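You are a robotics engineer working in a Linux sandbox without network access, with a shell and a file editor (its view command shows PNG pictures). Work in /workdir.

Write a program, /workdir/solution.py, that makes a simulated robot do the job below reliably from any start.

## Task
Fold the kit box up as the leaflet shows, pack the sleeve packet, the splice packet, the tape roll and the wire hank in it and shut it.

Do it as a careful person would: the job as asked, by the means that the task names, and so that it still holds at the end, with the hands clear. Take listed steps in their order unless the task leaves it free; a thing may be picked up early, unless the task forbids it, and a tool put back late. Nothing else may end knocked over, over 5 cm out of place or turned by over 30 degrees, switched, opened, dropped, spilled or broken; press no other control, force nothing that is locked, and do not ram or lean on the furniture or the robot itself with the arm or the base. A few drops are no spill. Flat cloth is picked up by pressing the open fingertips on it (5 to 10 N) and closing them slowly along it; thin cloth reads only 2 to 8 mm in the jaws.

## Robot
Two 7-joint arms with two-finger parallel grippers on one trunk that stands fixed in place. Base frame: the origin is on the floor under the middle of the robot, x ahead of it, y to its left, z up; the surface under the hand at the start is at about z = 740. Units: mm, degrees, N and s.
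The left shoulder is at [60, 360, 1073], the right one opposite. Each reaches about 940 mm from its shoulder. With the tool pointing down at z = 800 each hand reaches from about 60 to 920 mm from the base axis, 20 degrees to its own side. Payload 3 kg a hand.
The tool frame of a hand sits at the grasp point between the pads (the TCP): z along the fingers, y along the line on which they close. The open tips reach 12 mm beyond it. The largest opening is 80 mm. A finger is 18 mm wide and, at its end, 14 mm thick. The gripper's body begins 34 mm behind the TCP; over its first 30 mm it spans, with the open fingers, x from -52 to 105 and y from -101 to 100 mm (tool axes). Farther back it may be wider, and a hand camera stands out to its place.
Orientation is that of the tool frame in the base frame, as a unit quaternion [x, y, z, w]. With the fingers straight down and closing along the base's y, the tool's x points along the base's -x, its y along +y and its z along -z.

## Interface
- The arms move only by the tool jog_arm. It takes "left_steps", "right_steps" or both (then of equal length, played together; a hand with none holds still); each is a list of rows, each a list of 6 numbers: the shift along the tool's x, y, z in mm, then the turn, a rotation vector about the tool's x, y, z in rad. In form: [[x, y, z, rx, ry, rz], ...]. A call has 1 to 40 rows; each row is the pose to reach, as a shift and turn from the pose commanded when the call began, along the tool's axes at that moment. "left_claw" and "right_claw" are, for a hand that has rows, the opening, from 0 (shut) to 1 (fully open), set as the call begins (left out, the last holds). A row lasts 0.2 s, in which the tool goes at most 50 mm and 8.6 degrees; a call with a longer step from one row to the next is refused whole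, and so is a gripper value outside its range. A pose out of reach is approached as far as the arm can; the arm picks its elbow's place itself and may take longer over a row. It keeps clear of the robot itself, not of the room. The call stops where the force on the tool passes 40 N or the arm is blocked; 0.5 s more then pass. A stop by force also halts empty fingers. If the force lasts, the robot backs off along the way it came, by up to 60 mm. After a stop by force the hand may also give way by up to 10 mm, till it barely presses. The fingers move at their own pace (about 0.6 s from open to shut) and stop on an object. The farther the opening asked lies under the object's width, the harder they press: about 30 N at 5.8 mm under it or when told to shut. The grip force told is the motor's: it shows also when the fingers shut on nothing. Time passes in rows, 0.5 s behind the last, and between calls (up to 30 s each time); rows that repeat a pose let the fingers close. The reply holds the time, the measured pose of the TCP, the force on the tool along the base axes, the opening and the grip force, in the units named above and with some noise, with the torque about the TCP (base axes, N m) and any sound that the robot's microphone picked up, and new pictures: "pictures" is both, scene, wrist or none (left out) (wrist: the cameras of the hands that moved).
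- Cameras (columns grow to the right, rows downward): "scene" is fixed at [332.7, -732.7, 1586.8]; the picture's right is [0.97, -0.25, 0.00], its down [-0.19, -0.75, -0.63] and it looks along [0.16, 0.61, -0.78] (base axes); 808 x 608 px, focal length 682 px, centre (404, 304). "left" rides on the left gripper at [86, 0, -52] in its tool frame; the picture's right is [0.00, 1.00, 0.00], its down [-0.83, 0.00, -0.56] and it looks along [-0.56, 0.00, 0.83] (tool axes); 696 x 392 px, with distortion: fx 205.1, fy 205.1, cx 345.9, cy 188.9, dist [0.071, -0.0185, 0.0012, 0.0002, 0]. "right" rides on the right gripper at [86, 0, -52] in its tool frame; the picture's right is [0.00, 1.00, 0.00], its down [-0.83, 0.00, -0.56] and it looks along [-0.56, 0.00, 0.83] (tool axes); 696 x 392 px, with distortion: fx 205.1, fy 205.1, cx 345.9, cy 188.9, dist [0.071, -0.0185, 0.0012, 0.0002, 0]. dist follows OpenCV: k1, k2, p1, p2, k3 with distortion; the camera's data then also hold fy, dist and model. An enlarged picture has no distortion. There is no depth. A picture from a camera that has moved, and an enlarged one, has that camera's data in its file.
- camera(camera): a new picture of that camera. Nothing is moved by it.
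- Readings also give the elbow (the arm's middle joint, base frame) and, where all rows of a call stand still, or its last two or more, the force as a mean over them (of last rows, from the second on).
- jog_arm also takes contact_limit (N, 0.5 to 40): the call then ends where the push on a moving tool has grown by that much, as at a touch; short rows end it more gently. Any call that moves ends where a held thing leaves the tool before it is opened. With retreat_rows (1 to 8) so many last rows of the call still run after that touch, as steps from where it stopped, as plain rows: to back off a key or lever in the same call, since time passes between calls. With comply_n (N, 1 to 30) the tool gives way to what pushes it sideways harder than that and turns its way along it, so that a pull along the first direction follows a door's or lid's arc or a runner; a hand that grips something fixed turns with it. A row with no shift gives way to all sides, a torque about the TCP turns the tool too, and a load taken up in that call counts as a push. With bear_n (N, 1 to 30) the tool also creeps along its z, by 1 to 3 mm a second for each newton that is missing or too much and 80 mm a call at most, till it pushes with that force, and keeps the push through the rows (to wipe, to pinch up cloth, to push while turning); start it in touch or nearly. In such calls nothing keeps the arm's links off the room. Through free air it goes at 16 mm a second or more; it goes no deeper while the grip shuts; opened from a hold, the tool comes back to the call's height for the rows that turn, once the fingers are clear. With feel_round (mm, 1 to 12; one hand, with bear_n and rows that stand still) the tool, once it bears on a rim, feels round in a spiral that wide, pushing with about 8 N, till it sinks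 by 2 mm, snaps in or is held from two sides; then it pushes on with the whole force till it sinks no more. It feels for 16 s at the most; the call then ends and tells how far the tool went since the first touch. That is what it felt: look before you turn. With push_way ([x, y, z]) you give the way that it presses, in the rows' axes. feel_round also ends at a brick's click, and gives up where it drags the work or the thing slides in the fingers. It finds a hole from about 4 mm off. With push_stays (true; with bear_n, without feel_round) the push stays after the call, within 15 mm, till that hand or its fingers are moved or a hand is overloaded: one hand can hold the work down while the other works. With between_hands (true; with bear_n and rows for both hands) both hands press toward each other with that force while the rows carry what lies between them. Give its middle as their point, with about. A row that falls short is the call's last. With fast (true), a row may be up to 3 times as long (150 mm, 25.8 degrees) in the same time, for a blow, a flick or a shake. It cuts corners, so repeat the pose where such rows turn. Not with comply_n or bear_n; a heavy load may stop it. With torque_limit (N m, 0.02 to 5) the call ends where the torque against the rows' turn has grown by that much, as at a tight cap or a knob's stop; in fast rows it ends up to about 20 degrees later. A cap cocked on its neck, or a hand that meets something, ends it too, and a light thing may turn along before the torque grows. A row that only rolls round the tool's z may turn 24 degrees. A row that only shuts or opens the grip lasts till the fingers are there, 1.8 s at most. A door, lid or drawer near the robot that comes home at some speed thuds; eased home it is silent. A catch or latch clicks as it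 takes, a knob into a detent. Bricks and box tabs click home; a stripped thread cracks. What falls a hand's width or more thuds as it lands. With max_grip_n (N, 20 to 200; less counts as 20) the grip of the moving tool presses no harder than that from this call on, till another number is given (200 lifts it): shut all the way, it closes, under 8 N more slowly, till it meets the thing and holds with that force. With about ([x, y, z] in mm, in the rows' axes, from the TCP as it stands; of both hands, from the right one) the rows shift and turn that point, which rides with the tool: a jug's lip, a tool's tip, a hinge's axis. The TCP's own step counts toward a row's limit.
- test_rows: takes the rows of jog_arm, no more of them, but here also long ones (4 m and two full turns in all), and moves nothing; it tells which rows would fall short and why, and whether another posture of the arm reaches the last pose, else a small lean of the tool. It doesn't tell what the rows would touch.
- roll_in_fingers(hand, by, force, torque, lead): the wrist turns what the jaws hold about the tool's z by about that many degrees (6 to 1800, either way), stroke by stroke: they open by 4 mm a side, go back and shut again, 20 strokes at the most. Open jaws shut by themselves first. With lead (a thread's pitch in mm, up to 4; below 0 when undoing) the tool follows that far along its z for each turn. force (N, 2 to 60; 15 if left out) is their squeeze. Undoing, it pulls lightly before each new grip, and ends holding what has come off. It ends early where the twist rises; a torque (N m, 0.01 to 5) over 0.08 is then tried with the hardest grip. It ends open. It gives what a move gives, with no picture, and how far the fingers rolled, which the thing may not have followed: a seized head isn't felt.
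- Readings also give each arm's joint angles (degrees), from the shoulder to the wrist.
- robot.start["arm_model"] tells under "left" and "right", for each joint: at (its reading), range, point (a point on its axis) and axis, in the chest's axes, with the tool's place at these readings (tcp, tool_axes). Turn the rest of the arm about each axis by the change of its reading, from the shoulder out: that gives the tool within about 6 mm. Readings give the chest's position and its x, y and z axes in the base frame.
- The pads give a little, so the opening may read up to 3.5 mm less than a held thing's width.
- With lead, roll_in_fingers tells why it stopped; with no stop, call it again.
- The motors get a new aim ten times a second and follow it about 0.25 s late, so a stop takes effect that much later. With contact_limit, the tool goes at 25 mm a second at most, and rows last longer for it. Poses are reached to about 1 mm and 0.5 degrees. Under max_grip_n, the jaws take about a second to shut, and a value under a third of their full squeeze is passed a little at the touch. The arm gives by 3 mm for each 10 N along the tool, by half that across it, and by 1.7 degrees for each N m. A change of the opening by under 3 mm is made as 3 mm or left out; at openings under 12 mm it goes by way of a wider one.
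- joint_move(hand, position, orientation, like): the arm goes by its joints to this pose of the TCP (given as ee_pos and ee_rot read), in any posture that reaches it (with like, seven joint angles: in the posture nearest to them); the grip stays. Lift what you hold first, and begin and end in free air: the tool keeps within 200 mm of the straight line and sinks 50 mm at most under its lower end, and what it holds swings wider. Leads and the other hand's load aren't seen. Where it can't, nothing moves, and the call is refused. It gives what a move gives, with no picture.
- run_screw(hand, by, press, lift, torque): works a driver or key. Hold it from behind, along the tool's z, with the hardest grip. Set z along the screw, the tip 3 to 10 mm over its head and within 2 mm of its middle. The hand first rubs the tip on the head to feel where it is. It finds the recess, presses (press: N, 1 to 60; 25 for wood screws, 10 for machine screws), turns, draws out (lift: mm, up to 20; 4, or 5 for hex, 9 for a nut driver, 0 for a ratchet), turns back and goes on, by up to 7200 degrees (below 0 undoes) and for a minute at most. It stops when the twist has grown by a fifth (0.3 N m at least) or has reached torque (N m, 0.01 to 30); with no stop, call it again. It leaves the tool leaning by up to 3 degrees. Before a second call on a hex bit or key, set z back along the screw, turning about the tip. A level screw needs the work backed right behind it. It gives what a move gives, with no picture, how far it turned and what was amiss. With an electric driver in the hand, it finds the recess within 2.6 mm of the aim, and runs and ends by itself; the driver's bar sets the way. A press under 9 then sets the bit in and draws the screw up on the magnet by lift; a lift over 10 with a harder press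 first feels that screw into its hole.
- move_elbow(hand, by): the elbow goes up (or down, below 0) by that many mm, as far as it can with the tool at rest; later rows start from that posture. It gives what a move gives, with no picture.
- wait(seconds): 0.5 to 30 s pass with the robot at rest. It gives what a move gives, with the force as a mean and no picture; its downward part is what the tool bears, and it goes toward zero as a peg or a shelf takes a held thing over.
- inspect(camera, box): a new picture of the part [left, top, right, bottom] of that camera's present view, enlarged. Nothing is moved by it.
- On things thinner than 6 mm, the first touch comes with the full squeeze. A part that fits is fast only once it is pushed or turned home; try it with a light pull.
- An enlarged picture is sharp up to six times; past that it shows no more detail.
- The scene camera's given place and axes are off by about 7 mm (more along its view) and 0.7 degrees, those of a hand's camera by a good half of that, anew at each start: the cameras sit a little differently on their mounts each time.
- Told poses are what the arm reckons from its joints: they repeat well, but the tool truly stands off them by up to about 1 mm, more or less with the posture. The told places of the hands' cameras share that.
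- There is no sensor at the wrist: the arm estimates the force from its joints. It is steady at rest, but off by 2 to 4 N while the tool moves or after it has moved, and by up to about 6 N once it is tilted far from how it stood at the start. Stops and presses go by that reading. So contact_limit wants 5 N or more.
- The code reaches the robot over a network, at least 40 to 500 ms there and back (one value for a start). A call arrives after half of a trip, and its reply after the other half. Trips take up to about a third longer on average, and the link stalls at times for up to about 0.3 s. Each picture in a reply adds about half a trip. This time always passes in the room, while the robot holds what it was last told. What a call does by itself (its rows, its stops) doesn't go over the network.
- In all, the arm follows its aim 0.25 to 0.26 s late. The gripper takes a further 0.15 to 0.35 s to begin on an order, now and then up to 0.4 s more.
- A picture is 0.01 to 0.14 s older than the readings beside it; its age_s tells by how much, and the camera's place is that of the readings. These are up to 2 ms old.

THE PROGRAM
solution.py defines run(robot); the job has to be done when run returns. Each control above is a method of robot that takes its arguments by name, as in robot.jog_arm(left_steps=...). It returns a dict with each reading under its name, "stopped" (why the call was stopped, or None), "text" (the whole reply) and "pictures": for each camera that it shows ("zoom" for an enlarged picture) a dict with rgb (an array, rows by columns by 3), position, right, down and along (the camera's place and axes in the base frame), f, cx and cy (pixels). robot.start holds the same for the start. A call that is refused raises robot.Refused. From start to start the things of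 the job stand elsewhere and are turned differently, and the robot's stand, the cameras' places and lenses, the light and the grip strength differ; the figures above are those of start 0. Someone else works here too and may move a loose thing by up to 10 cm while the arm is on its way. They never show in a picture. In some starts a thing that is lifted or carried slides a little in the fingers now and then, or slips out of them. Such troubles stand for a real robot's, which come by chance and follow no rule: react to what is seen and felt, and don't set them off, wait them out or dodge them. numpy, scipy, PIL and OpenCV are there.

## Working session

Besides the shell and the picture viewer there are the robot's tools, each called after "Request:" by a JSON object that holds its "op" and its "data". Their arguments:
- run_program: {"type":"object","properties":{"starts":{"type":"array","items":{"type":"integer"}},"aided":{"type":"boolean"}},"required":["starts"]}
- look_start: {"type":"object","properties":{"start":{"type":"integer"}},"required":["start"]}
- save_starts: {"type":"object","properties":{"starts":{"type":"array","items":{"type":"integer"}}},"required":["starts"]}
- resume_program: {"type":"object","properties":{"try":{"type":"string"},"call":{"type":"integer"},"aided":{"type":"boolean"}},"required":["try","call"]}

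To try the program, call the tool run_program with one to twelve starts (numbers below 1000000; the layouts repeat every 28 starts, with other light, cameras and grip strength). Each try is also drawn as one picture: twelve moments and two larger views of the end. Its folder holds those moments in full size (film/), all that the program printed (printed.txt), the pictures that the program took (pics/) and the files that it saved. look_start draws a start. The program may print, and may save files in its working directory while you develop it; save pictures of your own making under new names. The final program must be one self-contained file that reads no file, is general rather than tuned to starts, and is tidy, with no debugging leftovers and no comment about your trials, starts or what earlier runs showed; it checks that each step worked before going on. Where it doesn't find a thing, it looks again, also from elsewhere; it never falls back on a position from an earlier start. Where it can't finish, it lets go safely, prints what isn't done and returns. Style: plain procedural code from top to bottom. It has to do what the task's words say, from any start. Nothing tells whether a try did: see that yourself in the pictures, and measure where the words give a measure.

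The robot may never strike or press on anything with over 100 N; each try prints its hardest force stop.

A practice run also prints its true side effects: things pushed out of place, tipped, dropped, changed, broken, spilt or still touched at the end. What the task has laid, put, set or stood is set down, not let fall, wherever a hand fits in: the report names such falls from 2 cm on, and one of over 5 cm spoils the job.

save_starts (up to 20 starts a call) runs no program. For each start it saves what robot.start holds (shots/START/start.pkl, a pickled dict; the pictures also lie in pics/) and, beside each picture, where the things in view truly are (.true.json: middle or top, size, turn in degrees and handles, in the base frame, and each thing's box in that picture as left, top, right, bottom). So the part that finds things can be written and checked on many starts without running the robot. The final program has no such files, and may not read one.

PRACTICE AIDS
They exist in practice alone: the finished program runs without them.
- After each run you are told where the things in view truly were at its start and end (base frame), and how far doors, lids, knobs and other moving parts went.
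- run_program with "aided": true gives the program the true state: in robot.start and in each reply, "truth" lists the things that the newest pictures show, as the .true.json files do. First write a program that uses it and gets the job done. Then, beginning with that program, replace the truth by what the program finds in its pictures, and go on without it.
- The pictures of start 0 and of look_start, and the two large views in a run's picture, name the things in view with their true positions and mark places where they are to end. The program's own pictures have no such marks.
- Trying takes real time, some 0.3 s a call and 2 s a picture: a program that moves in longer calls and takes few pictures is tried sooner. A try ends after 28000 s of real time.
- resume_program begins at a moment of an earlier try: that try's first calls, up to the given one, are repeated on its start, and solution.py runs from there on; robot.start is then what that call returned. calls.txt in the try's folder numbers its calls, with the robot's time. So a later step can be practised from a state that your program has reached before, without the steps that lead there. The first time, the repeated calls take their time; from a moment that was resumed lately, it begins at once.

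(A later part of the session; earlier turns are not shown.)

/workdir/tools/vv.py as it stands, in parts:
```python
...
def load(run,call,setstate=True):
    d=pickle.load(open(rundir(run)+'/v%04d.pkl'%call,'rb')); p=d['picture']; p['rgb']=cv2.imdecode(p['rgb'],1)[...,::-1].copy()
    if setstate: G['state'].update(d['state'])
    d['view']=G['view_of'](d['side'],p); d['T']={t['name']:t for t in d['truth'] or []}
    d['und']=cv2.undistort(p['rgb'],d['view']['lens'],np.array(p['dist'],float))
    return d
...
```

Request:
{"op": "run_program", "data": {"starts": [61,112,114,116,146,119], "aided": true}}

```text
start 61: the program ran to its end; ended at 1217 s after 628 calls; force stops 0; side effects: none; picture: runs/067_start61/film.png
truly, at the start (base frame, mm): kit box middle [563.0, -153.0, 741.0], turned 3.0 degrees; sleeve packet middle [869.0, -411.0, 750.0], turned -21.0 degrees; kit box inside top [563.0, -152.0, 743.0], turned 3.0 degrees; splice packet middle [721.0, -553.0, 750.0], turned 56.0 degrees; tape roll middle [724.0, 359.0, 749.0], turned -77.0 degrees; wire hank middle [831.0, 207.0, 750.0], turned -71.0 degrees; kit box lid middle [549.0, 88.0, 741.0], turned to 0.0 degrees (shut 90.0, open 0.0); kit box inner wall middle [573.0, -336.0, 741.0], turned to -0.0 degrees (shut 90.0, open 0.0); kit box lid flap middle [543.0, 201.0, 741.0], turned to 0.0 degrees (shut 90.0, open 0.0); kit box wall top middle [571.0, -306.0, 741.0], turned to -0.0 degrees (shut 90.0, open 0.0); kit box left lid wing middle [442.0, 85.0, 741.0], turned to 0.0 degrees (shut 90.0, open 0.0); kit box right lid wing middle [657.0, 97.0, 741.0], turned to 0.0 degrees (shut 90.0, open 0.0); kit box front wall middle [569.0, -276.0, 741.0], turned to -0.0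 degrees (shut 90.0, open 0.0); kit box back wall middle [556.0, -30.0, 741.0], turned to -0.0 degrees (shut 90.0, open 0.0); kit box left front ear middle [452.0, -282.0, 741.0], turned to -0.0 degrees (shut 90.0, open 0.0); kit box left back ear middle [438.0, -37.0, 741.0], turned to 0.0 degrees (shut 90.0, open 0.0)
truly, at the end (base frame, mm): kit box middle [554.0, -79.0, 741.0], turned 1.0 degrees; sleeve packet middle [869.0, -411.0, 750.0], turned -21.0 degrees; kit box inside top [554.0, -78.0, 743.0], turned 1.0 degrees; splice packet middle [511.0, -64.0, 753.0], turned 0.0 degrees; tape roll middle [602.0, -64.0, 752.0], turned -76.0 degrees; wire hank middle [831.0, 207.0, 750.0], turned -71.0 degrees; kit box wall top middle [555.0, -173.0, 795.0], turned to 89.0 degrees (shut 90.0, open 0.0); kit box front wall middle [555.0, -176.0, 768.0], turned to 89.5 degrees (shut 90.0, open 0.0); kit box inner wall middle [555.0, -169.0, 769.0], turned to 90.2 degrees (shut 90.0, open 0.0); kit box left front ear middle [493.0, -173.0, 768.0], turned to 89.6 degrees (shut 90.0, open 0.0); kit box right front ear middle [618.0, -172.0, 768.0], turned to 89.6 degrees (shut 90.0, open 0.0); kit box lid middle [552.0, 162.0, 742.0], turned to -1.3 degrees (shut 90.0, open 0.0); kit box right lid wing middle [639.0, 166.0, 763.0], turned to 88.8 degrees (shut 90.0, open 0.0); kit box left lid wing middle [464.0, 165.0, 763.0], turned to 88.4 degrees (shut 90.0, open 0.0); kit box lid flap middle [551.0, 265.0, 761.0], turned to 58.2 degrees (shut 90.0, open 0.0); kit box back wall middle [553.0, 44.0, 742.0], turned to 1.2 degrees (shut 90.0, open 0.0)
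truly, parts that move: kit box lid turns from 90 (shut) to 0 (open) degrees: 0 at the start, -1.6 to 10.9 on the way, -1.3 at the end; kit box inner wall turns from 90 (shut) to 0 (open) degrees: -0 at the start, -0.1 to 111 on the way, 90.2 at the end; kit box lid flap turns from 90 (shut) to 0 (open) degrees: 0 at the start, -12.1 to 99.7 on the way, 58.2 at the end; kit box wall top turns from 90 (shut) to 0 (open) degrees: -0 at the start, -0.1 to 96.4 on the way, 89 at the end; kit box left lid wing turns from 90 (shut) to 0 (open) degrees: 0 at the start, 0 to 151.4 on the way, 88.4 at the end; kit box right lid wing turns from 90 (shut) to 0 (open) degrees: 0 at the start, 0 to 152 on the way, 88.8 at the end; kit box front wall turns from 90 (shut) to 0 (open) degrees: -0 at the start, -2.1 to 92.2 on the way, 89.5 at the end; kit box back wall turns from 90 (shut) to 0 (open) degrees: -0 at the start, -0.6 to 8.7 on the way, 1.2 at the end
Stopped, as the sleeve packet and the wire hank could not be packed. Not done: packing the things, shutting the lid.

start 112: the program ran to its end; ended at 1545 s after 633 calls; force stops 1, the hardest at 56 N; side effects: none; picture: runs/067_start112/film.png
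truly, at the start (base frame, mm): kit box middle [554.0, 7.0, 741.0], turned 12.0 degrees; sleeve packet middle [474.0, -281.0, 750.0], turned 118.0 degrees; kit box inside top [554.0, 9.0, 743.0], turned 12.0 degrees; splice packet middle [446.0, -434.0, 750.0], turned -93.0 degrees; wire hank middle [442.0, 550.0, 750.0], turned -9.0 degrees; kit box wall top middle [585.0, -143.0, 741.0], turned to -0.0 degrees (shut 90.0, open 0.0); kit box front wall middle [579.0, -113.0, 741.0], turned to -0.0 degrees (shut 90.0, open 0.0); kit box inner wall middle [591.0, -171.0, 741.0], turned to -0.0 degrees (shut 90.0, open 0.0); kit box right lid wing middle [611.0, 269.0, 741.0], turned to 0.0 degrees (shut 90.0, open 0.0); kit box lid middle [506.0, 244.0, 741.0], turned to 0.0 degrees (shut 90.0, open 0.0); kit box left front ear middle [463.0, -136.0, 741.0], turned to -0.0 degrees (shut 90.0, open 0.0); kit box right front ear middle [694.0, -89.0, 741.0], turned to -0.0 degrees (shut 90.0, open 0.0); kit box right back ear middle [645.0, 151.0, 741.0], turned to 0.0 degrees (shut 90.0, open 0.0); kit box lid flap middle [483.0, 355.0, 741.0], turned to 0.0 degrees (shut 90.0, open 0.0); kit box back wall middle [529.0, 128.0, 741.0], turned to -0.0 degrees (shut 90.0, open 0.0); kit box left side middle [438.0, -16.0, 741.0], turned to 0.0 degrees (shut 90.0, open 0.0)
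truly, at the end (base frame, mm): kit box wall top middle [533.0, -202.0, 795.0], turned to 89.4 degrees (shut 90.0, open 0.0); kit box front wall middle [533.0, -206.0, 768.0], turned to 89.5 degrees (shut 90.0, open 0.0); kit box inner wall middle [533.0, -198.0, 768.0], turned to 89.9 degrees (shut 90.0, open 0.0); kit box lid flap middle [533.0, -194.0, 768.0], turned to 86.0 degrees (shut 90.0, open 0.0); kit box back wall middle [531.0, -11.0, 768.0], turned to 87.7 degrees (shut 90.0, open 0.0); kit box lid middle [532.0, -102.0, 792.0], turned to 93.7 degrees (shut 90.0, open 0.0); kit box right lid wing middle [619.0, -104.0, 771.0], turned to 88.0 degrees (shut 90.0, open 0.0); kit box left lid wing middle [444.0, -106.0, 771.0], turned to 89.0 degrees (shut 90.0, open 0.0); kit box right side middle [624.0, -108.0, 768.0], turned to 89.5 degrees (shut 90.0, open 0.0); kit box left side middle [441.0, -110.0, 768.0], turned to 91.4 degrees (shut 90.0, open 0.0); leaflet middle [842.0, -48.0, 873.0], turned -82.0 degrees
truly, parts that move: kit box wall top turns from 90 (shut) to 0 (open) degrees: -0 at the start, -0 to 97 on the way, 89.4 at the end; kit box front wall turns from 90 (shut) to 0 (open) degrees: -0 at the start, -3.1 to 92 on the way, 89.5 at the end; kit box inner wall turns from 90 (shut) to 0 (open) degrees: -0 at the start, -0 to 110.3 on the way, 89.9 at the end; kit box right lid wing turns from 90 (shut) to 0 (open) degrees: 0 at the start, 0 to 151.5 on the way, 88 at the end; kit box lid turns from 90 (shut) to 0 (open) degrees: 0 at the start, -2.1 to 93.7 on the way, 93.7 at the end; kit box left front ear turns from 90 (shut) to 0 (open) degrees: -0 at the start, -12.9 to 150.3 on the way, 89.6 at the end; kit box right front ear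 turns from 90 (shut) to 0 (open) degrees: -0 at the start, -6.7 to 148 on the way, 89.6 at the end; kit box right back ear turns from 90 (shut) to 0 (open) degrees: 0 at the start, -6.8 to 147.5 on the way, 89.5 at the end
The kit box is folded, packed and shut.

start 114: the program ran to its end; ended at 1260 s after 562 calls; force stops 0; side effects: none; picture: runs/067_start114/film.png
truly, at the start (base frame, mm): kit box middle [492.0, -59.0, 741.0], turned 17.0 degrees; sleeve packet middle [341.0, -433.0, 750.0], turned -43.0 degrees; kit box inside top [492.0, -57.0, 743.0], turned 17.0 degrees; splice packet middle [465.0, -353.0, 750.0], turned -142.0 degrees; tape roll middle [427.0, 401.0, 749.0], turned 16.0 degrees; wire hank middle [554.0, 435.0, 750.0], turned -95.0 degrees; kit box inner wall middle [547.0, -233.0, 741.0], turned to -0.0 degrees (shut 90.0, open 0.0); kit box wall top middle [538.0, -205.0, 741.0], turned to -0.0 degrees (shut 90.0, open 0.0); kit box right lid wing middle [522.0, 207.0, 741.0], turned to 0.0 degrees (shut 90.0, open 0.0); kit box front wall middle [529.0, -177.0, 741.0], turned to -0.0 degrees (shut 90.0, open 0.0); kit box right back ear middle [568.0, 93.0, 741.0], turned to 0.0 degrees (shut 90.0, open 0.0); kit box lid middle [420.0, 171.0, 741.0], turned to 0.0 degrees (shut 90.0, open 0.0); kit box left front ear middle [416.0, -211.0, 741.0], turned to -0.0 degrees (shut 90.0, open 0.0); kit box back wall middle [455.0, 59.0, 741.0], turned to -0.0 degrees (shut 90.0, open 0.0); kit box right front ear middle [642.0, -141.0, 741.0], turned to -0.0 degrees (shut 90.0, open 0.0); kit box lid flap middle [386.0, 279.0, 741.0], turned to 0.0 degrees (shut 90.0, open 0.0)
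truly, at the end (base frame, mm): kit box middle [482.0, -78.0, 741.0], turned 1.0 degrees; kit box wall top middle [484.0, -171.0, 795.0], turned to 90.2 degrees (shut 90.0, open 0.0); kit box front wall middle [484.0, -174.0, 768.0], turned to 89.5 degrees (shut 90.0, open 0.0); kit box inner wall middle [483.0, -167.0, 768.0], turned to 89.0 degrees (shut 90.0, open 0.0); kit box lid flap middle [483.0, -163.0, 769.0], turned to 86.5 degrees (shut 90.0, open 0.0); kit box back wall middle [481.0, 20.0, 768.0], turned to 87.7 degrees (shut 90.0, open 0.0); kit box lid middle [482.0, -70.0, 793.0], turned to 93.3 degrees (shut 90.0, open 0.0); kit box right lid wing middle [570.0, -73.0, 772.0], turned to 88.3 degrees (shut 90.0, open 0.0); kit box left lid wing middle [395.0, -75.0, 772.0], turned to 88.4 degrees (shut 90.0, open 0.0); kit box right side middle [574.0, -76.0, 768.0], turned to 89.4 degrees (shut 90.0, open 0.0); kit box left side middle [391.0, -79.0, 768.0], turned to 89.4 degrees (shut 90.0, open 0.0); leaflet middle [768.0, -84.0, 873.0], turned -80.0 degrees
truly, parts that move: kit box inner wall turns from 90 (shut) to 0 (open) degrees: -0 at the start, -1.4 to 110.9 on the way, 89 at the end; kit box wall top turns from 90 (shut) to 0 (open) degrees: -0 at the start, -0.2 to 97.4 on the way, 90.2 at the end; kit box right lid wing turns from 90 (shut) to 0 (open) degrees: 0 at the start, -0.2 to 151.7 on the way, 88.3 at the end; kit box front wall turns from 90 (shut) to 0 (open) degrees: -0 at the start, -0.1 to 92.1 on the way, 89.5 at the end; kit box right back ear turns from 90 (shut) to 0 (open) degrees: 0 at the start, -5.2 to 148.8 on the way, 89.5 at the end; kit box lid turns from 90 (shut) to 0 (open) degrees: 0 at the start, -3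 to 93.3 on the way, 93.3 at the end; kit box left front ear turns from 90 (shut) to 0 (open) degrees: -0 at the start, -13.2 to 151.1 on the way, 89.6 at the end; kit box back wall turns from 90 (shut) to 0 (open) degrees: -0 at the start, -0.7 to 88.2 on the way, 87.7 at the end
The kit box is folded, packed and shut.

start 116: the program ran to its end; ended at 1081 s after 525 calls; force stops 0; side effects: none; picture: runs/067_start116/film.png
truly, at the start (base frame, mm): kit box middle [537.0, -46.0, 741.0], turned 19.0 degrees; sleeve packet middle [556.0, -479.0, 750.0], turned 104.0 degrees; kit box inside top [537.0, -44.0, 743.0], turned 19.0 degrees; splice packet middle [719.0, -349.0, 750.0], turned 96.0 degrees; tape roll middle [688.0, 413.0, 749.0], turned 50.0 degrees; wire hank middle [717.0, 188.0, 750.0], turned 110.0 degrees; kit box right lid wing middle [559.0, 221.0, 741.0], turned to 0.0 degrees (shut 90.0, open 0.0); kit box inner wall middle [597.0, -218.0, 741.0], turned to 0.0 degrees (shut 90.0, open 0.0); kit box lid middle [458.0, 182.0, 741.0], turned to 0.0 degrees (shut 90.0, open 0.0); kit box right back ear middle [609.0, 109.0, 741.0], turned to 0.0 degrees (shut 90.0, open 0.0); kit box wall top middle [588.0, -191.0, 741.0], turned to -0.0 degrees (shut 90.0, open 0.0); kit box back wall middle [497.0, 71.0, 741.0], turned to -0.0 degrees (shut 90.0, open 0.0); kit box lid flap middle [421.0, 289.0, 741.0], turned to 0.0 degrees (shut 90.0, open 0.0); kit box front wall middle [578.0, -162.0, 741.0], turned to -0.0 degrees (shut 90.0, open 0.0); kit box left front ear middle [466.0, -200.0, 741.0], turned to -0.0 degrees (shut 90.0, open 0.0); kit box left lid wing middle [355.0, 150.0, 741.0], turned to 0.0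 degrees (shut 90.0, open 0.0)
truly, at the end (base frame, mm): kit box wall top middle [557.0, -171.0, 795.0], turned to 89.6 degrees (shut 90.0, open 0.0); kit box front wall middle [557.0, -175.0, 768.0], turned to 89.5 degrees (shut 90.0, open 0.0); kit box inner wall middle [557.0, -168.0, 768.0], turned to 89.6 degrees (shut 90.0, open 0.0); kit box lid flap middle [557.0, -163.0, 767.0], turned to 85.8 degrees (shut 90.0, open 0.0); kit box back wall middle [554.0, 20.0, 768.0], turned to 87.7 degrees (shut 90.0, open 0.0); kit box lid middle [555.0, -71.0, 792.0], turned to 94.0 degrees (shut 90.0, open 0.0); kit box right lid wing middle [643.0, -72.0, 771.0], turned to 88.6 degrees (shut 90.0, open 0.0); kit box left lid wing middle [468.0, -75.0, 771.0], turned to 88.1 degrees (shut 90.0, open 0.0); kit box right side middle [647.0, -76.0, 768.0], turned to 89.6 degrees (shut 90.0, open 0.0); kit box left side middle [464.0, -79.0, 768.0], turned to 89.6 degrees (shut 90.0, open 0.0); leaflet middle [949.0, -121.0, 873.0], turned -86.0 degrees
truly, parts that move: kit box right lid wing turns from 90 (shut) to 0 (open) degrees: 0 at the start, -0.2 to 152.6 on the way, 88.6 at the end; kit box inner wall turns from 90 (shut) to 0 (open) degrees: 0 at the start, 0 to 110.4 on the way, 89.6 at the end; kit box lid turns from 90 (shut) to 0 (open) degrees: 0 at the start, -2.6 to 94 on the way, 94 at the end; kit box right back ear turns from 90 (shut) to 0 (open) degrees: 0 at the start, -5.6 to 147.7 on the way, 89.5 at the end; kit box wall top turns from 90 (shut) to 0 (open) degrees: -0 at the start, -0.2 to 97.4 on the way, 89.6 at the end; kit box back wall turns from 90 (shut) to 0 (open) degrees: -0 at the start, -1.9 to 89.9 on the way, 87.7 at the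 end; kit box lid flap turns from 90 (shut) to 0 (open) degrees: 0 at the start, -15.8 to 99.8 on the way, 85.8 at the end; kit box front wall turns from 90 (shut) to 0 (open) degrees: -0 at the start, -1.3 to 92.1 on the way, 89.5 at the end
The kit box is folded, packed and shut.

start 146: the program ran to its end; ended at 324 s after 166 calls; force stops 0; side effects: none; picture: runs/067_start146/film.png
truly, at the start (base frame, mm): kit box middle [597.0, -143.0, 741.0], turned 15.0 degrees; sleeve packet middle [623.0, -436.0, 750.0], turned 9.0 degrees; kit box inside top [597.0, -142.0, 743.0], turned 15.0 degrees; splice packet middle [768.0, -448.0, 750.0], turned 166.0 degrees; tape roll middle [737.0, 123.0, 749.0], turned -132.0 degrees; wire hank middle [640.0, 286.0, 750.0], turned 85.0 degrees; kit box lid flap middle [504.0, 199.0, 741.0], turned to 0.0 degrees (shut 90.0, open 0.0); kit box lid middle [534.0, 89.0, 741.0], turned to 0.0 degrees (shut 90.0, open 0.0); kit box right lid wing middle [637.0, 121.0, 741.0], turned to 0.0 degrees (shut 90.0, open 0.0); kit box left lid wing middle [429.0, 65.0, 741.0], turned to 0.0 degrees (shut 90.0, open 0.0); kit box left front ear middle [515.0, -293.0, 741.0], turned to -0.0 degrees (shut 90.0, open 0.0); kit box back wall middle [565.0, -24.0, 741.0], turned to -0.0 degrees (shut 90.0, open 0.0); kit box left side middle [483.0, -174.0, 741.0], turned to 0.0 degrees (shut 90.0, open 0.0); kit box right back ear middle [679.0, 6.0, 741.0], turned to 0.0 degrees (shut 90.0, open 0.0); kit box front wall middle [629.0, -262.0, 741.0], turned to -0.0 degrees (shut 90.0, open 0.0); kit box wall top middle [637.0, -291.0, 741.0], turned to -0.0 degrees (shut 90.0, open 0.0)
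truly, at the end (base frame, mm): kit box middle [597.0, -143.0, 741.0], turned 15.0 degrees; sleeve packet middle [623.0, -436.0, 750.0], turned 9.0 degrees; kit box inside top [597.0, -142.0, 743.0], turned 15.0 degrees; splice packet middle [768.0, -448.0, 750.0], turned 166.0 degrees; tape roll middle [770.0, 380.0, 749.0], turned -134.0 degrees; wire hank middle [647.0, 285.0, 750.0], turned 84.0 degrees; kit box left front ear middle [515.0, -293.0, 741.0], turned to -0.0 degrees (shut 90.0, open 0.0); kit box lid flap middle [504.0, 199.0, 741.0], turned to 0.0 degrees (shut 90.0, open 0.0); kit box front wall middle [629.0, -262.0, 741.0], turned to -0.0 degrees (shut 90.0, open 0.0); kit box wall top middle [637.0, -291.0, 741.0], turned to -0.0 degrees (shut 90.0, open 0.0); kit box left side middle [483.0, -174.0, 741.0], turned to 0.0 degrees (shut 90.0, open 0.0); kit box inner wall middle [645.0, -320.0, 741.0], turned to 0.0 degrees (shut 90.0, open 0.0); kit box right lid wing middle [637.0, 121.0, 741.0], turned to 0.0 degrees (shut 90.0, open 0.0); kit box lid middle [534.0, 89.0, 741.0], turned to 0.0 degrees (shut 90.0, open 0.0); kit box right front ear middle [743.0, -231.0, 741.0], turned to -0.0 degrees (shut 90.0, open 0.0); kit box right side middle [711.0, -113.0, 741.0], turned to 0.0 degrees (shut 90.0, open 0.0)
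truly, parts that move: kit box lid flap turns from 90 (shut) to 0 (open) degrees: 0 at the start, 0 to 0 on the way, 0 at the end; kit box lid turns from 90 (shut) to 0 (open) degrees: 0 at the start, 0 to 0 on the way, 0 at the end; kit box right lid wing turns from 90 (shut) to 0 (open) degrees: 0 at the start, 0 to 0 on the way, 0 at the end; kit box left lid wing turns from 90 (shut) to 0 (open) degrees: 0 at the start, 0 to 0 on the way, 0 at the end; kit box left front ear turns from 90 (shut) to 0 (open) degrees: -0 at the start, -0 to -0 on the way, -0 at the end; kit box back wall turns from 90 (shut) to 0 (open) degrees: -0 at the start, -0 to -0 on the way, -0 at the end; kit box left side turns from 90 (shut) to 0 (open) degrees: 0 at the start, 0 to 0 on the way, 0 at the end; kit box right back ear turns from 90 (shut) to 0 (open) degrees: 0 at the start, 0 to 0 on the way, 0 at the end
Stopped, as the blank could not be laid square and clear. Not done: laying the blank out, raising the side walls, turning the ears in, locking the front wall, folding the back wall, the wings and the flap, packing the things, shutting the lid.

start 119: the program ran to its end; ended at 1281 s after 568 calls; force stops 1, the hardest at 44 N; side effects: none; picture: runs/067_start119/film.png
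truly, at the start (base frame, mm): kit box middle [565.0, -48.0, 741.0], turned -15.0 degrees; sleeve packet middle [580.0, -452.0, 750.0], turned 102.0 degrees; kit box inside top [565.0, -46.0, 743.0], turned -15.0 degrees; splice packet middle [431.0, -339.0, 750.0], turned -78.0 degrees; tape roll middle [817.0, 285.0, 749.0], turned 46.0 degrees; wire hank middle [550.0, 452.0, 750.0], turned 64.0 degrees; kit box inner wall middle [519.0, -225.0, 741.0], turned to 0.0 degrees (shut 90.0, open 0.0); kit box wall top middle [526.0, -196.0, 741.0], turned to 0.0 degrees (shut 90.0, open 0.0); kit box front wall middle [534.0, -167.0, 741.0], turned to -0.0 degrees (shut 90.0, open 0.0); kit box left front ear middle [420.0, -137.0, 741.0], turned to 0.0 degrees (shut 90.0, open 0.0); kit box right front ear middle [648.0, -196.0, 742.0], turned to -0.0 degrees (shut 90.0, open 0.0); kit box left lid wing middle [522.0, 216.0, 741.0], turned to 0.0 degrees (shut 90.0, open 0.0); kit box left back ear middle [481.0, 100.0, 741.0], turned to 0.0 degrees (shut 90.0, open 0.0); kit box lid middle [625.0, 186.0, 741.0], turned to 0.0 degrees (shut 90.0, open 0.0); kit box left side middle [450.0, -18.0, 741.0], turned to 0.0 degrees (shut 90.0, open 0.0); kit box back wall middle [596.0, 72.0, 741.0], turned to 0.0 degrees (shut 90.0, open 0.0)
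truly, at the end (base frame, mm): kit box wall top middle [559.0, -166.0, 795.0], turned to 90.0 degrees (shut 90.0, open 0.0); kit box front wall middle [559.0, -170.0, 768.0], turned to 89.5 degrees (shut 90.0, open 0.0); kit box inner wall middle [559.0, -162.0, 768.0], turned to 89.3 degrees (shut 90.0, open 0.0); kit box back wall middle [557.0, 25.0, 768.0], turned to 87.7 degrees (shut 90.0, open 0.0); kit box lid middle [558.0, -66.0, 791.0], turned to 94.2 degrees (shut 90.0, open 0.0); kit box left lid wing middle [471.0, -69.0, 770.0], turned to 88.6 degrees (shut 90.0, open 0.0); kit box right lid wing middle [645.0, -68.0, 770.0], turned to 89.0 degrees (shut 90.0, open 0.0); kit box left side middle [466.0, -73.0, 768.0], turned to 89.6 degrees (shut 90.0, open 0.0); kit box right side middle [650.0, -72.0, 768.0], turned to 89.6 degrees (shut 90.0, open 0.0); leaflet middle [903.0, -20.0, 873.0], turned -73.0 degrees
truly, parts that move: kit box inner wall turns from 90 (shut) to 0 (open) degrees: 0 at the start, -0.2 to 110.7 on the way, 89.3 at the end; kit box wall top turns from 90 (shut) to 0 (open) degrees: 0 at the start, -0.1 to 96.7 on the way, 90 at the end; kit box front wall turns from 90 (shut) to 0 (open) degrees: -0 at the start, -0.8 to 92.5 on the way, 89.5 at the end; kit box left front ear turns from 90 (shut) to 0 (open) degrees: 0 at the start, -9.5 to 151.4 on the way, 89.6 at the end; kit box right front ear turns from 90 (shut) to 0 (open) degrees: -0 at the start, -4 to 147.7 on the way, 89.6 at the end; kit box left lid wing turns from 90 (shut) to 0 (open) degrees: 0 at the start, 0 to 152.2 on the way, 88.6 at the end; kit box left back ear turns from 90 (shut) to 0 (open) degrees: 0 at the start, -9.7 to 151.4 on the way,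 89.5 at the end; kit box lid turns from 90 (shut) to 0 (open) degrees: 0 at the start, -1.6 to 94.2 on the way, 94.2 at the end
The kit box is folded, packed and shut.
```

```bash
cd /workdir; python tools/sm.py 067 | cut -c1-1500 | awk '{k=substr($0,8,90); if(!(k in s) || s[k]<2) print; s[k]++}'
```

```text
067_start112 [553 10 12] edge 355.0 ends [-570 685] leaf [745 -65 9]; pick sle; put_ sle; carr ; cal [523.0, -79.3, 0.3]; #39; l:Ls=7 Rs=1; l:Ls=14 Rs=6; ls:Ls=48; ls:Rs=46; bs:Rs=82; bs:Ls=84; #170; te:Rf=87; te:Lf=89; te:Rb=87; te:Lb=90 F=-1; #234; lf:F=21 T=1 I=1; rf:Ls=90 Rs=90 Rf=90 F=89 T=95 I=66; <273 SOUND heard: click, click>; st:T=91 I=89; gt:w9.6 I=90; #286; rb:; tw:Rw=57; tw:Lw=57 Fl=-6; ff:T=89 Fl=59; bw:Rw=89; bw:Lw=90; #384; pick tap; pack tap; pick spl; pack spl; pick sle; pack sle; pick wir; pack wir; #459; pl:d[0 -8 -0]; cl:B=50 L=45; (494 look flap:59 n115 0.9% d[-0 -5 -0]); gt:w9.6; t:Lb=89 Rb=88 B=67 L=56; gt:w9.6 Rb=87 I=91 B=50; t:Rb=88 B=67 L=56; gt:w9.6 Rb=87 B=51; <568 STOP row 5 (left hand): passed its limit at 56 N (the re>; 
  !!568 tuck ('a move was stopped: stopped in row 5 (left hand): the force on the tool passed its limit at 56 N (the readings are from after Lb=95 Rb=94 I=89 B=67 L=57 Lw=88 Rw=88 d[0 -40 1] |f [0.0 -250.7 84.9] F[1 1 
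  ; gt:w9.6 I=90 B=50; t:Lb=88 Rb=88 B=67 L=56; gt:w9.6 Rb=87 B=48; t:Ls=91 Lb=90 Rb=90 B=88 L=94 Lw=89 Fl=86; #633 DONE t1543
067_start114 [493 -53 17] edge 260.0 ends [-565 675] leaf [670 -90 10]; pick tap; put_ tap; pick spl; put_ spl; carr ; cal [435.8, -80.6, 0.4]; #53; l:Ls=7 Rs=1; l:Ls=14 Rs=6 Rb=1; ls:Ls=47; ls:Rs=46; bs:Rs=82 Rb=-1; bs:Ls=84; #177; te:Rf=88; te:Lf=89; te:Rb=88; te:Lb=90; #241; lf:F=5 I=-1; rf:; 
  !!274 snap_tabs ('the right jaws do not hold what they should')  |f [-0.3 -90.7 18.1] F[0 -1 0] w0.0 |b [0.8 175.7 4.7] F[-6 2 23] w79.6
  ; lf:F=20 T=4 I=1; <304 STOP row 4 (right hand): the held thing left the tool; t>; rf:Rs=89 Rf=90 F=89 T=88 I=75  tilt2; <318 SOUND heard: click, click>; st:T=91 I=88; gt:w9.7 Ls=89 I=90; #331; rb:; tw:Rw=57; tw:Lw=57 Fl=-6; ff:T=90 Fl=59; bw:Rw=89; bw:Lw=89; #427; pick tap; pack tap; pick spl; pack spl; pick sle; pack sle; pick wir; pack wir; #496; pl:T=91 I=88 B=25; cl:B=50 L=45; gt:w9.7 I=89; t:Rb=90 B=88 L=93 Fl=86; #562 DONE t1259
067_start116 [538 -49 19] edge 405.0 ends [-675 760] leaf [860 -130 3]; pick spl; put_ spl; pick wir; put_ wir; carr ; cal [559.4, -81.8, 0.2]; #56; l:Ls=7 Rs=1; l:Ls=14 Rs=6; ls:Ls=47; ls:Rs=45; bs:Rs=82; bs:Ls=84; #176; te:Rf=87; te:Lf=89; te:Rb=87; te:Lb=89; #241; lf:F=15 T=6; rf:Ls=90 Rs=90 Rf=90 F=89 T=94 I=67; <276 SOUND heard: click, click>; st:T=90 I=89; gt:w9.6 I=90; #290; rb:; tw:Rw=57; tw:L=-3 Lw=56 Fl=-4; ff:Fl=58; bw:Rw=89; bw:Lw=88; #388; pick tap; pack tap; pick spl; pack spl; pick sle; pack sle; pick wir; pack wir; #459; pl:I=89 B=26; cl:B=50 L=45; gt:w9.6 I=90 B=49; t:Rb=90 B=88 L=94 Fl=86; #525 DONE t1080
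067_start119 [565 -48 -14] edge 405.0 ends [-620 785] leaf [810 -45 17]; pick spl; put_ spl; pick sle; put_ sle; pick wir; put_ wir; carr ; cal [559.3, -81.9, -0.2]; #66; l:Ls=7 Rs=1; l:Ls=20 Rs=7; ls:Ls=47 d[15 4 6]; ls:Rs=47; bs:Rs=81 Rf=-1 Rb=-1; bs:Ls=84; #198; te:Rf=87; te:Lf=89; te:Rb=87; te:Lb=89; #262; lf:F=14 T=6; <284 STOP row 4 (right hand): passed its limit at 44 N (the r>; 
  !!284 roll_front ('a move was stopped: stopped in row 4 (right hand): the force on the tool passed its limit at 44 N (the readings are from after Ls=89 Rs=86 Lf=93 Rf=93 F=90 T=84 I=47  |f [2.3 -80.3 35.8] F[-1 0 -1]
  ; rf:Rs=90 Rf=90 F=89 T=91 I=71; <317 SOUND heard: click, click>; st:I=89; gt:w9.6 Rs=89 I=90; #331; rb:; tw:Rw=57; tw:Lw=57; ff:T=90 Fl=59; bw:Rw=90; bw:Lw=89; #429; pick tap; pack tap; pick spl; pack spl; pick sle; pack sle; pick wir; pack wir; #502; pl:I=89 B=23; cl:T=91 B=50 L=46; gt:w9.6 I=90 B=49; t:Rb=90 B=88 L=94 Fl=86; #568 DONE t1280
067_start146 [596 -146 15] edge 455.0 ends [-730 520] leaf [885 -50 9]; pick tap; put_ tap; pick wir; 
  !!26 put_aside left wire hank [610 -80 0] ('there is no free spot for the wire hank')  |f [-64.1 -71.3 300.0] F[0 -1 2] w80.0 |b [154.1 405.0 38.2] F[0 0 0] w39.5
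  ; pick wir; 
  !!39 put_aside left wire hank [610 -80 0] ('there is no free spot for the wire hank')  |f [-64.1 -72.0 299.8] F[1 2 0] w80.0 |b [155.3 405.0 38.6] F[-1 0 -1] w39.5
  ; pick wir; 
  !!65 put_aside left wire hank [610 -80 0] ('there is no free spot for the wire hank')  |f [-65.1 -71.8 299.8] F[-1 -2 2] w80.0 |b [156.3 404.1 38.7] F[-1 1 -3] w39.5
  !!91 put_aside left wire hank [610 -80 0] ('there is no free spot for the wire hank')  |f [-63.7 -71.4 299.6] F[2 0 -3] w80.0 |b [157.7 403.8 38.9] F[0 -1 -2] w39.5
  !!104 put_aside left wire hank [610 -80 0] ('there is no free spot for the wire hank')  |f [-64.4 -71.0 300.2] F[0 0 1] w80.0 |b [157.7 402.1 39.8] F[-1 -1 -2] w39.5
  !!117 put_aside left wire hank [610 -80 0] ('there is no free spot for the wire hank')  |f [-64.3 -71.2 299.8] F[1 0 -1] w80.0 |b [158.7 402.6 37.9] F[0 1 -2] w39.5
  !!156 put_aside left wire hank [610 -80 0] ('there is no free spot for the wire hank')  |f [-63.6 -71.2 299.7] F[0 0 -2] w80.0 |b [159.8 402.1 38.7] F[-1 -1 -3] w39.5
  ; 
  !!163 lay_out ('the blank could not be laid square and clear')  |f [-64.7 -71.5 299.6] F[2 -1 0] w80.0 |b [53.5 373.0 300.0] F[0 0 -1] w80.0
  
067_start61 [562 -156 3] edge 405.0 ends [-730 840] leaf [780 -100 -8]; carr ; cal [560.8, -80.4, 0.1]; #26; l:Ls=7 Rs=1; l:Ls=13 Rs=6; ls:Ls=47; ls:Rs=47; bs:Rs=82; bs:Ls=83; #156; te:Rf=87; te:Lf=89; te:Rb=87; te:Lb=90; #222; lf:F=12 T=10; <252 STOP row 2 (right hand): the held thing left the tool; t>; rf:Ls=89 Rs=89 Rf=90 F=89 T=87 I=77; <258 SOUND heard: click, click>; st:T=90 I=90; gt:w9.7 I=91; #271; rb:; tw:Rw=57; tw:Lw=56; ff:Fl=58; bw:Rw=89; bw:Lw=88; #368; pick tap; pack tap; 
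  !!415 pick splice packet ('the splice packet was not found or not gripped')  |f [165.4 -475.1 84.0] F[0 -1 2] w79.8 |b [-69.3 538.7 320.3] F[-2 1 1] w79.9
  ; pick spl; pack spl; 
  !!455 pick sleeve packet ('there is no room to take the sleeve packet')  |f [309.5 -374.1 79.6] F[2 1 3] w79.8 |b [-129.1 479.5 248.9] F[0 1 0] w79.9
  !!475 pick sleeve packet ('there is no room to take the sleeve packet')  |f [4.4 -382.5 319.9] F[1 -1 2] w79.8 |b [10.4 539.2 319.9] F[-2 1 0] w79.9
  !!495 pick sleeve packet ('there is no room to take the sleeve packet')  |f [3.7 -383.0 319.8] F[1 -1 2] w79.8 |b [10.5 538.0 320.0] F[-1 2 -1] w79.9
  !!515 pick sleeve packet ('there is no room to take the sleeve packet')  |f [3.6 -383.1 320.2] F[2 -1 2] w79.8 |b [10.3 538.8 319.2] F[-1 3 -1] w79.9
  !!535 pick sleeve packet ('there is no room to take the sleeve packet')  |f [3.7 -382.1 320.1] F[0 0 2] w79.8 |b [10.9 538.1 319.3] F[-1 3 -2] w79.9
  !!555 pick sleeve packet ('there is no room to take the sleeve packet')  |f [3.7 -382.7 319.7] F[0 0 3] w79.8 |b [10.5 537.9 319.6] F[0 2 -1] w79.9
  !!575 pick sleeve packet ('there is no room to take the sleeve packet')  |f [4.2 -382.7 320.1] F[1 -2 2] w79.8 |b [10.8 538.0 319.7] F[-2 1 -1] w79.9
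  !!595 pick sleeve packet ('there is no room to take the sleeve packet')  |f [3.7 -383.8 319.3] F[1 -1 1] w79.8 |b [10.8 537.7 319.8] F[-1 3 0] w79.9
  !!615 pick sleeve packet ('there is no room to take the sleeve packet')  |f [3.3 -383.1 320.3] F[1 0 2] w79.8 |b [10.3 538.0 319.9] F[0 0 -1] w79.9
  !!625 pack ('the sleeve packet and the wire hank could not be packed')  |f [0.1 -130.0 149.6] F[0 -2 1] w79.8 |b [-0.3 190.3 149.7] F[0 2 0] w79.9
```

```bash
cd /workdir; awk '$1>=385 && $1<=476' runs/067_start61/log.txt | grep -vE "find_thing +(tape|wire)" | cut -c1-150 | sed 's/, / /g; s/\.0//g'; python tools/vv.py p 067_start61/3 067_start61/6 067_start61/453 067_start61/455
```

```text
386  771 look  n261 0.2% d[1 -1 1]
386  771 find_thing  splice packet MISS d[1 -1 1]
386  771 find_thing  sleeve packet MISS d[1 -1 1]
389  782 choose_grasp splice packet right [722 -561 59] [0 0 0 0 0 0] d[1 -1 1]
391  785 find_thing  splice packet MISS d[1 -1 1]
397  792 find_thing  splice packet [722 -552 56] err[-1 -1 0] d[1 -1 1]
397  792 choose_grasp splice packet right [722 -552 56] [0 0 0 0 0 0] d[1 -1 1]
399  797 find_thing  splice packet MISS d[1 -1 1]
405  804 find_thing  splice packet [723 -550 55] err[-2 -3 1] d[1 -1 1]
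405  804 choose_grasp splice packet right [723 -550 55] [0 0 0 0 0 0] d[1 -1 1]
407  808 find_thing  splice packet MISS d[1 -1 1]
413  815 find_thing  splice packet [723 -551 55] err[-2 -2 1] d[1 -1 1]
413  815 choose_grasp splice packet right [723 -551 55] [0 0 0 0 0 0] d[1 -1 1]
415  820 find_thing  splice packet MISS d[1 -1 1]
415  820   FAIL pick splice packet RuntimeError('the splice packet was not found or not gripped') d[1 -1 1] |f [165.4 -475.1 84] F[0 -1 2] w79.8 |b 
418  826 let_go  d[1 -1 1]
425  840 look  n278 0.1% d[1 -1 1]
425  840 find_thing  splice packet MISS d[1 -1 1]
425  840 find_thing  sleeve packet MISS d[1 -1 1]
435  856 find_thing  splice packet [722 -552 55] err[-1 -1 1] d[1 -1 1]
435  856 choose_grasp splice packet right [722 -552 55] [0 0 0 0 0 0] d[1 -1 1]
437  860 find_thing  splice packet [718 -549 56] err[3 -4 0] d[1 -1 1]
441  867 pick splice packet  d[1 -1 1]
446  884 pack_thing splice packet  d[1 -1 1]
449  888 look  n271 0.2% d[1 -1 1]
449  888 find_thing  splice packet MISS d[1 -1 1]
449  888 find_thing  sleeve packet MISS d[1 -1 1]
453  899 choose_grasp sleeve packet right [873 -417 160] [180 38 -30 10 -25 0] d[1 -1 1]
455  904 find_thing  sleeve packet [870 -407 160] err[-1 -4 -1] d[1 -1 1]
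455  904 choose_grasp sleeve packet right [870 -407 160] None d[1 -1 1]
455  904   FAIL pick sleeve packet RuntimeError('there is no room to take the sleeve packet') d[1 -1 1] |f [309.5 -374.1 79.6] F[2 1 3] w79.8 |b [-129
458  911 let_go  d[1 -1 1]
465  922 look  n267 0.3% d[1 -1 1]
465  922 find_thing  splice packet [509 -59 179] err[2 -5 1] d[1 -1 1]
465  922 find_thing  sleeve packet MISS d[1 -1 1]
475  938 find_thing  sleeve packet [870 -408 160] err[-1 -3 -1] d[1 -1 1]
475  938 choose_grasp sleeve packet right [870 -408 160] None d[1 -1 1]
475  938   FAIL pick sleeve packet RuntimeError('there is no room to take the sleeve packet') d[1 -1 1] |f [4.4 -382.5 319.9] F[1 -1 2] w79.8 |b [10.4Traceback (most recent call last):
  File "/workdir/tools/vv.py", line 33, in <module>
    r,c=a.split('/'); d=load(r,int(c))
                        ~~~~^^^^^^^^^^
  File "/workdir/tools/vv.py", line 8, in load
    d=pickle.load(open(rundir(run)+'/v%04d.pkl'%call,'rb')); p=d['picture']; p['rgb']=cv2.imdecode(p['rgb'],1)[...,::-1].copy()
                  ~~~~^^^^^^^^^^^^^^^^^^^^^^^^^^^^^^^^^^^^
FileNotFoundError: [Errno 2] No such file or directory: '/workdir/runs/067_start61/v0453.pkl'
```

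```bash
cd /workdir; python tools/vv.py p 067_start61/6 067_start61/399 067_start61/437 067_start61/455; python - <<'E'
import cv2
a=cv2.imread('/workdir/view/s.png'); import glob
f=sorted(glob.glob('/workdir/runs/067_start61/film/*'))
print(f[-3:])
b=cv2.imread(f[0]); b=cv2.resize(b,None,fx=a.shape[0]/b.shape[0]*1,fy=a.shape[0]/b.shape[0])
cv2.imwrite('/workdir/view/s.png',cv2.resize(cv2.hconcat([a,b[:a.shape[0]]]),None,fx=.75,fy=.75))
E
```

```text
['/workdir/runs/067_start61/film/09_856s.png', '/workdir/runs/067_start61/film/10_1058s.png', '/workdir/runs/067_start61/film/11_1217s.png']
```

View /workdir/view/s.png

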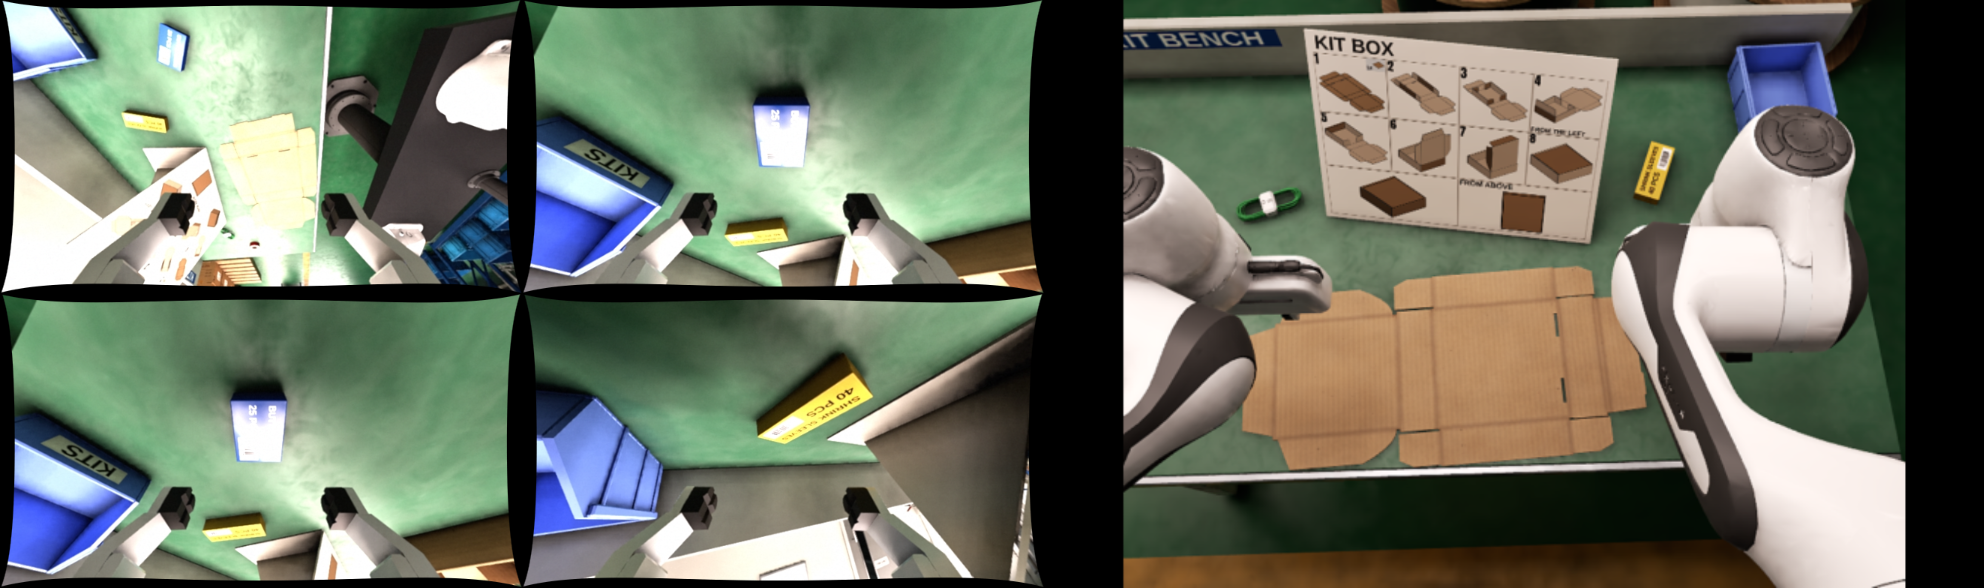

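```bash
cd /workdir; ls shots | tr '\n' ' '; ls shots/5 shots/5/pics; python - <<'E'
import json,glob
for f in glob.glob('/workdir/shots/5/pics/*scene*.true.json'):
    T=json.load(open(f)); T=T if isinstance(T,list) else T.get('things',T)
    for t in T:
        if not t['name'].startswith('kit box '): print(t)
E
grep -l "choose_grasp" tools/*.py dev/*.py; cat tools/vv.py
```

```text
0 1 10 100 101 102 103 104 105 106 107 108 109 11 110 111 112 113 114 115 116 117 118 119 12 120 121 122 123 124 125 126 127 128 129 13 130 131 132 133 134 135 136 137 138 139 14 140 141 142 143 144 145 146 147 148 149 15 150 151 152 153 154 155 156 157 158 16 17 18 19 2 20 21 22 23 24 25 26 27 3 4 5 6 61 7 8 9 shots/5:
pics
start.pkl

shots/5/pics:
000_left.json
000_left.png
000_left.true.json
000_right.json
000_right.png
000_right.true.json
000_scene.json
000_scene.png
000_scene.true.json
{'name': 'kit box', 'centre': [563.0, -153.0, 741.0], 'size': [183.0, 193.0, 3.0], 'yaw': 3.0, 'tilt': 0, 'foot_top_z': [740.0, 743.0], 'box': [358, 308, 514, 455]}
{'name': 'sleeve packet', 'centre': [869.0, -411.0, 750.0], 'size': [100.0, 40.0, 20.0], 'yaw': -21.0, 'tilt': 0, 'foot_top_z': [740.0, 760.0], 'box': [487, 151, 514, 203]}
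{'name': 'splice packet', 'centre': [721.0, -552.0, 750.0], 'size': [70.0, 48.0, 21.0], 'yaw': 56.0, 'tilt': 0, 'foot_top_z': [740.0, 761.0]}
{'name': 'tape roll', 'centre': [724.0, 360.0, 749.0], 'size': [54.0, 54.0, 19.0], 'yaw': -77.0, 'tilt': 0, 'foot_top_z': [740.0, 759.0]}
{'name': 'wire hank', 'centre': [831.0, 208.0, 750.0], 'size': [108.0, 40.0, 20.0], 'yaw': -71.0, 'tilt': 0, 'foot_top_z': [740.0, 760.0], 'box': [152, 289, 204, 332]}
tools/sm.py
dev/hook.py
"""helpers: load the src program and saved views"""
import glob,pickle,numpy as np,cv2,os,sys
G={}
exec(''.join(open(f).read() for f in sorted(glob.glob('/workdir/src/*.py'))),G)
G['state']['edge']=0; G['state']['cast']={'left':np.zeros(2),'right':np.zeros(2)}
def rundir(run): return sorted(glob.glob('/workdir/runs/%s*'%run))[0]
def load(run,call,setstate=True):
    d=pickle.load(open(rundir(run)+'/v%04d.pkl'%call,'rb')); p=d['picture']; p['rgb']=cv2.imdecode(p['rgb'],1)[...,::-1].copy()
    if setstate: G['state'].update(d['state'])
    d['view']=G['view_of'](d['side'],p); d['T']={t['name']:t for t in d['truth'] or []}
    d['und']=cv2.undistort(p['rgb'],d['view']['lens'],np.array(p['dist'],float))
    return d
def calls(run): return [int(os.path.basename(f)[1:5]) for f in sorted(glob.glob(rundir(run)+'/v*.pkl'))]
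def classes(v):
    o=np.zeros(v['warm'].shape+(3,),np.uint8)
    for k,c in dict(table=(0,110,0),card=(160,110,60),white=(255,255,255),red=(255,0,0),yellow=(255,255,0),blue=(0,0,255)).items(): o[v[k]]=c
    return o
def overlay(d):
    im=d['und'].copy(); fr=G['panel_frames']()
    for n,p in G['PANELS'].items():
        s,t=fr[n]; px,ok=G['project'](d['view'],(np.r_[p['rim']]+[0,0,1.5])@t.T+s)
        for q in px[ok]:
            if 0<=q[0]<695 and 0<=q[1]<391: im[int(round(q[1])),int(round(q[0]))]=(255,0,255)
    return im
def sheet(ims,cols=2,name='/workdir/view/s.png',scale=1):
    ims=list(ims)
    while len(ims)%cols: ims.append(0*ims[0])
    o=np.vstack([np.hstack(ims[i:i+cols]) for i in range(0,len(ims),cols)])
    cv2.imwrite(name,cv2.resize(o,None,fx=scale,fy=scale,interpolation=cv2.INTER_AREA)[...,::-1])
if __name__=='__main__':
    ims=[]
    for a in sys.argv[2:]:
        r,c=a.split('/'); d=load(r,int(c))
        ims+={'c':lambda:[d['und'],classes(d['view'])],'o':lambda:[overlay(d)],'p':lambda:[d['und']]}[sys.argv[1]]()
    sheet(ims)
def relook(run,cs,*scans,pre=None,fn=None):
    D=[load(run,c) for c in cs]; it=iter([d['view'] for d in D]*3)
    G.update(move=lambda *a,**k:0,sync=lambda *a:0,snapshot=lambda h:next(it))
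    if pre: G['expect'](pre)
    try: V=G['look'](*scans,spots=dict(list(G['LOW'].items())[:len(cs)])); c,t=G['overlap'](V)
    except RuntimeError as e: print(e); return D
    print(run,cs,G['state']['model']['place'].round(1),{n:round(G['fold'](n),1) for s in scans for n in s},'%.1f%%'%(100*t/c),'left',len(list(it)))
    return D
```

```bash
cd /workdir; cat > tools/layouts.py <<'E'
"""truth of all saved starts by layout"""
import json,glob,collections,numpy as np
def starts():
    S={}
    for d in glob.glob('/workdir/shots/*'):
        n=int(d.split('/')[-1]); S[n]={}
        for f in glob.glob(d+'/pics/*.true.json'):
            T=json.load(open(f)); T=T if isinstance(T,list) else T.get('things',T)
            S[n].update({t['name']:t for t in T if not t['name'].startswith('kit box ')})
    return S
def layouts():
    L=collections.defaultdict(dict)
    for n,T in sorted(starts().items()): L[n%28].update(T)
    return L
if __name__=='__main__':
    L=layouts(); names=set()
    for k in sorted(L):
        names|=set(L[k]); print(k,' '.join('%s(%d %d %d)'%(n[:3],*t['centre'][:2],t['yaw']) for n,t in sorted(L[k].items())))
    for n in names-{'kit box','sleeve packet','splice packet','tape roll','wire hank'}: print([L[k][n] for k in L if n in L[k]][0])
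E
python tools/layouts.py
```

```text
0 kit(554 7 12) lea(842 -48 -82) sle(474 -281 118) spl(446 -434 -93) tap(427 431 97) wir(442 550 -9)
1 kit(559 43 174) sle(747 -366 81) spl(531 -458 -159) tap(604 347 -108) wir(592 471 151)
2 kit(492 -59 17) lea(768 -84 -80) sle(341 -433 -43) spl(465 -353 -142) tap(427 401 16) wir(554 435 -95)
3 kit(616 -90 37) sle(592 -417 -115) spl(831 -450 72) tap(788 247 158) wir(468 339 -121)
4 kit(537 -46 19) sle(556 -479 104) spl(719 -349 96) tap(688 413 50) wir(717 188 110)
5 kit(563 -153 3) sle(869 -411 -21) spl(721 -552 56) tap(724 360 -77) wir(831 208 -71)
6 kit(597 -143 15) sle(623 -436 9) spl(768 -448 166) tap(737 123 -132) wir(640 286 85)
7 kit(565 -48 -14) sle(580 -452 102) spl(432 -339 -78) tap(816 285 47) wir(549 452 64)
8 kit(472 -85 -14) lea(784 57 -96) sle(566 -410 177) spl(685 -216 29) tap(506 394 75) wir(389 362 177)
9 kit(514 -173 13) sle(757 -417 9) spl(689 -102 -91) tap(550 339 -76) wir(432 272 -15)
10 kit(556 -53 1) sle(792 -521 -171) spl(490 -382 -66) tap(764 257 157) wir(847 332 -176)
11 kit(504 -26 1) lea(800 22 -105) sle(412 -335 -104) spl(580 -404 -16) tap(557 467 -26) wir(435 528 151)
12 kit(505 121 161) sle(488 -335 68) spl(338 -391 -161) tap(679 385 2) wir(364 383 33)
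13 kit(399 79 -27) lea(769 56 -77) sle(368 -346 -99) spl(507 -308 -86) tap(333 365 -73) wir(392 541 -33)
14 kit(641 -98 34) sle(568 -496 4) spl(690 -369 152) tap(673 358 87) wir(647 255 121)
15 kit(416 -109 1) lea(776 -154 -86) sle(408 -413 -135) spl(611 -459 140) tap(780 204 41) wir(420 378 35)
16 kit(515 94 12) lea(797 -26 -99) sle(411 -319 10) spl(628 -355 29) tap(636 482 86) wir(402 576 78)
17 kit(565 -164 16) sle(497 -548 -155) spl(612 -428 3) tap(785 287 108) wir(454 358 114)
18 kit(486 -84 2) lea(774 -35 -103) sle(384 -433 86) spl(675 -423 -77) tap(556 377 62) wir(334 357 144)
19 kit(591 -21 29) sle(484 -477 109) spl(523 -347 -76) tap(721 309 80) wir(704 444 -86)
20 kit(681 -63 12) sle(570 -462 78) spl(763 -357 -166) tap(864 341 -163) wir(621 384 170)
21 kit(594 -164 -14) sle(740 -504 -6) spl(514 -504 18) tap(737 323 -174) wir(596 351 155)
22 kit(568 -83 -4) sle(850 -406 152) spl(564 -400 131) tap(735 342 98) wir(493 312 74)
23 kit(470 61 -28) sle(465 -250 45) spl(697 -274 -164) tap(397 446 -84) wir(510 474 -25)
24 kit(562 -59 -13) sle(889 -223 77) spl(533 -454 -76) tap(781 370 -45) wir(547 371 -137)
25 kit(476 -2 5) lea(826 130 -76) sle(543 -301 -64) spl(677 -384 132) tap(597 404 5) wir(464 444 -168)
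26 kit(490 -22 12) sle(551 -308 -59) spl(692 -336 64) tap(728 259 144) wir(694 444 -65)
27 kit(660 -97 5) sle(646 -527 -8) spl(772 -469 -58) tap(700 423 7) wir(549 406 16)
{'name': 'leaflet', 'centre': [842.0, -48.0, 873.0], 'size': [420.0, 193.0, 265.0], 'yaw': -82.0, 'tilt': 0, 'foot_top_z': [740.0, 1005.0], 'box': [-8, 198, 299, 364]}
```

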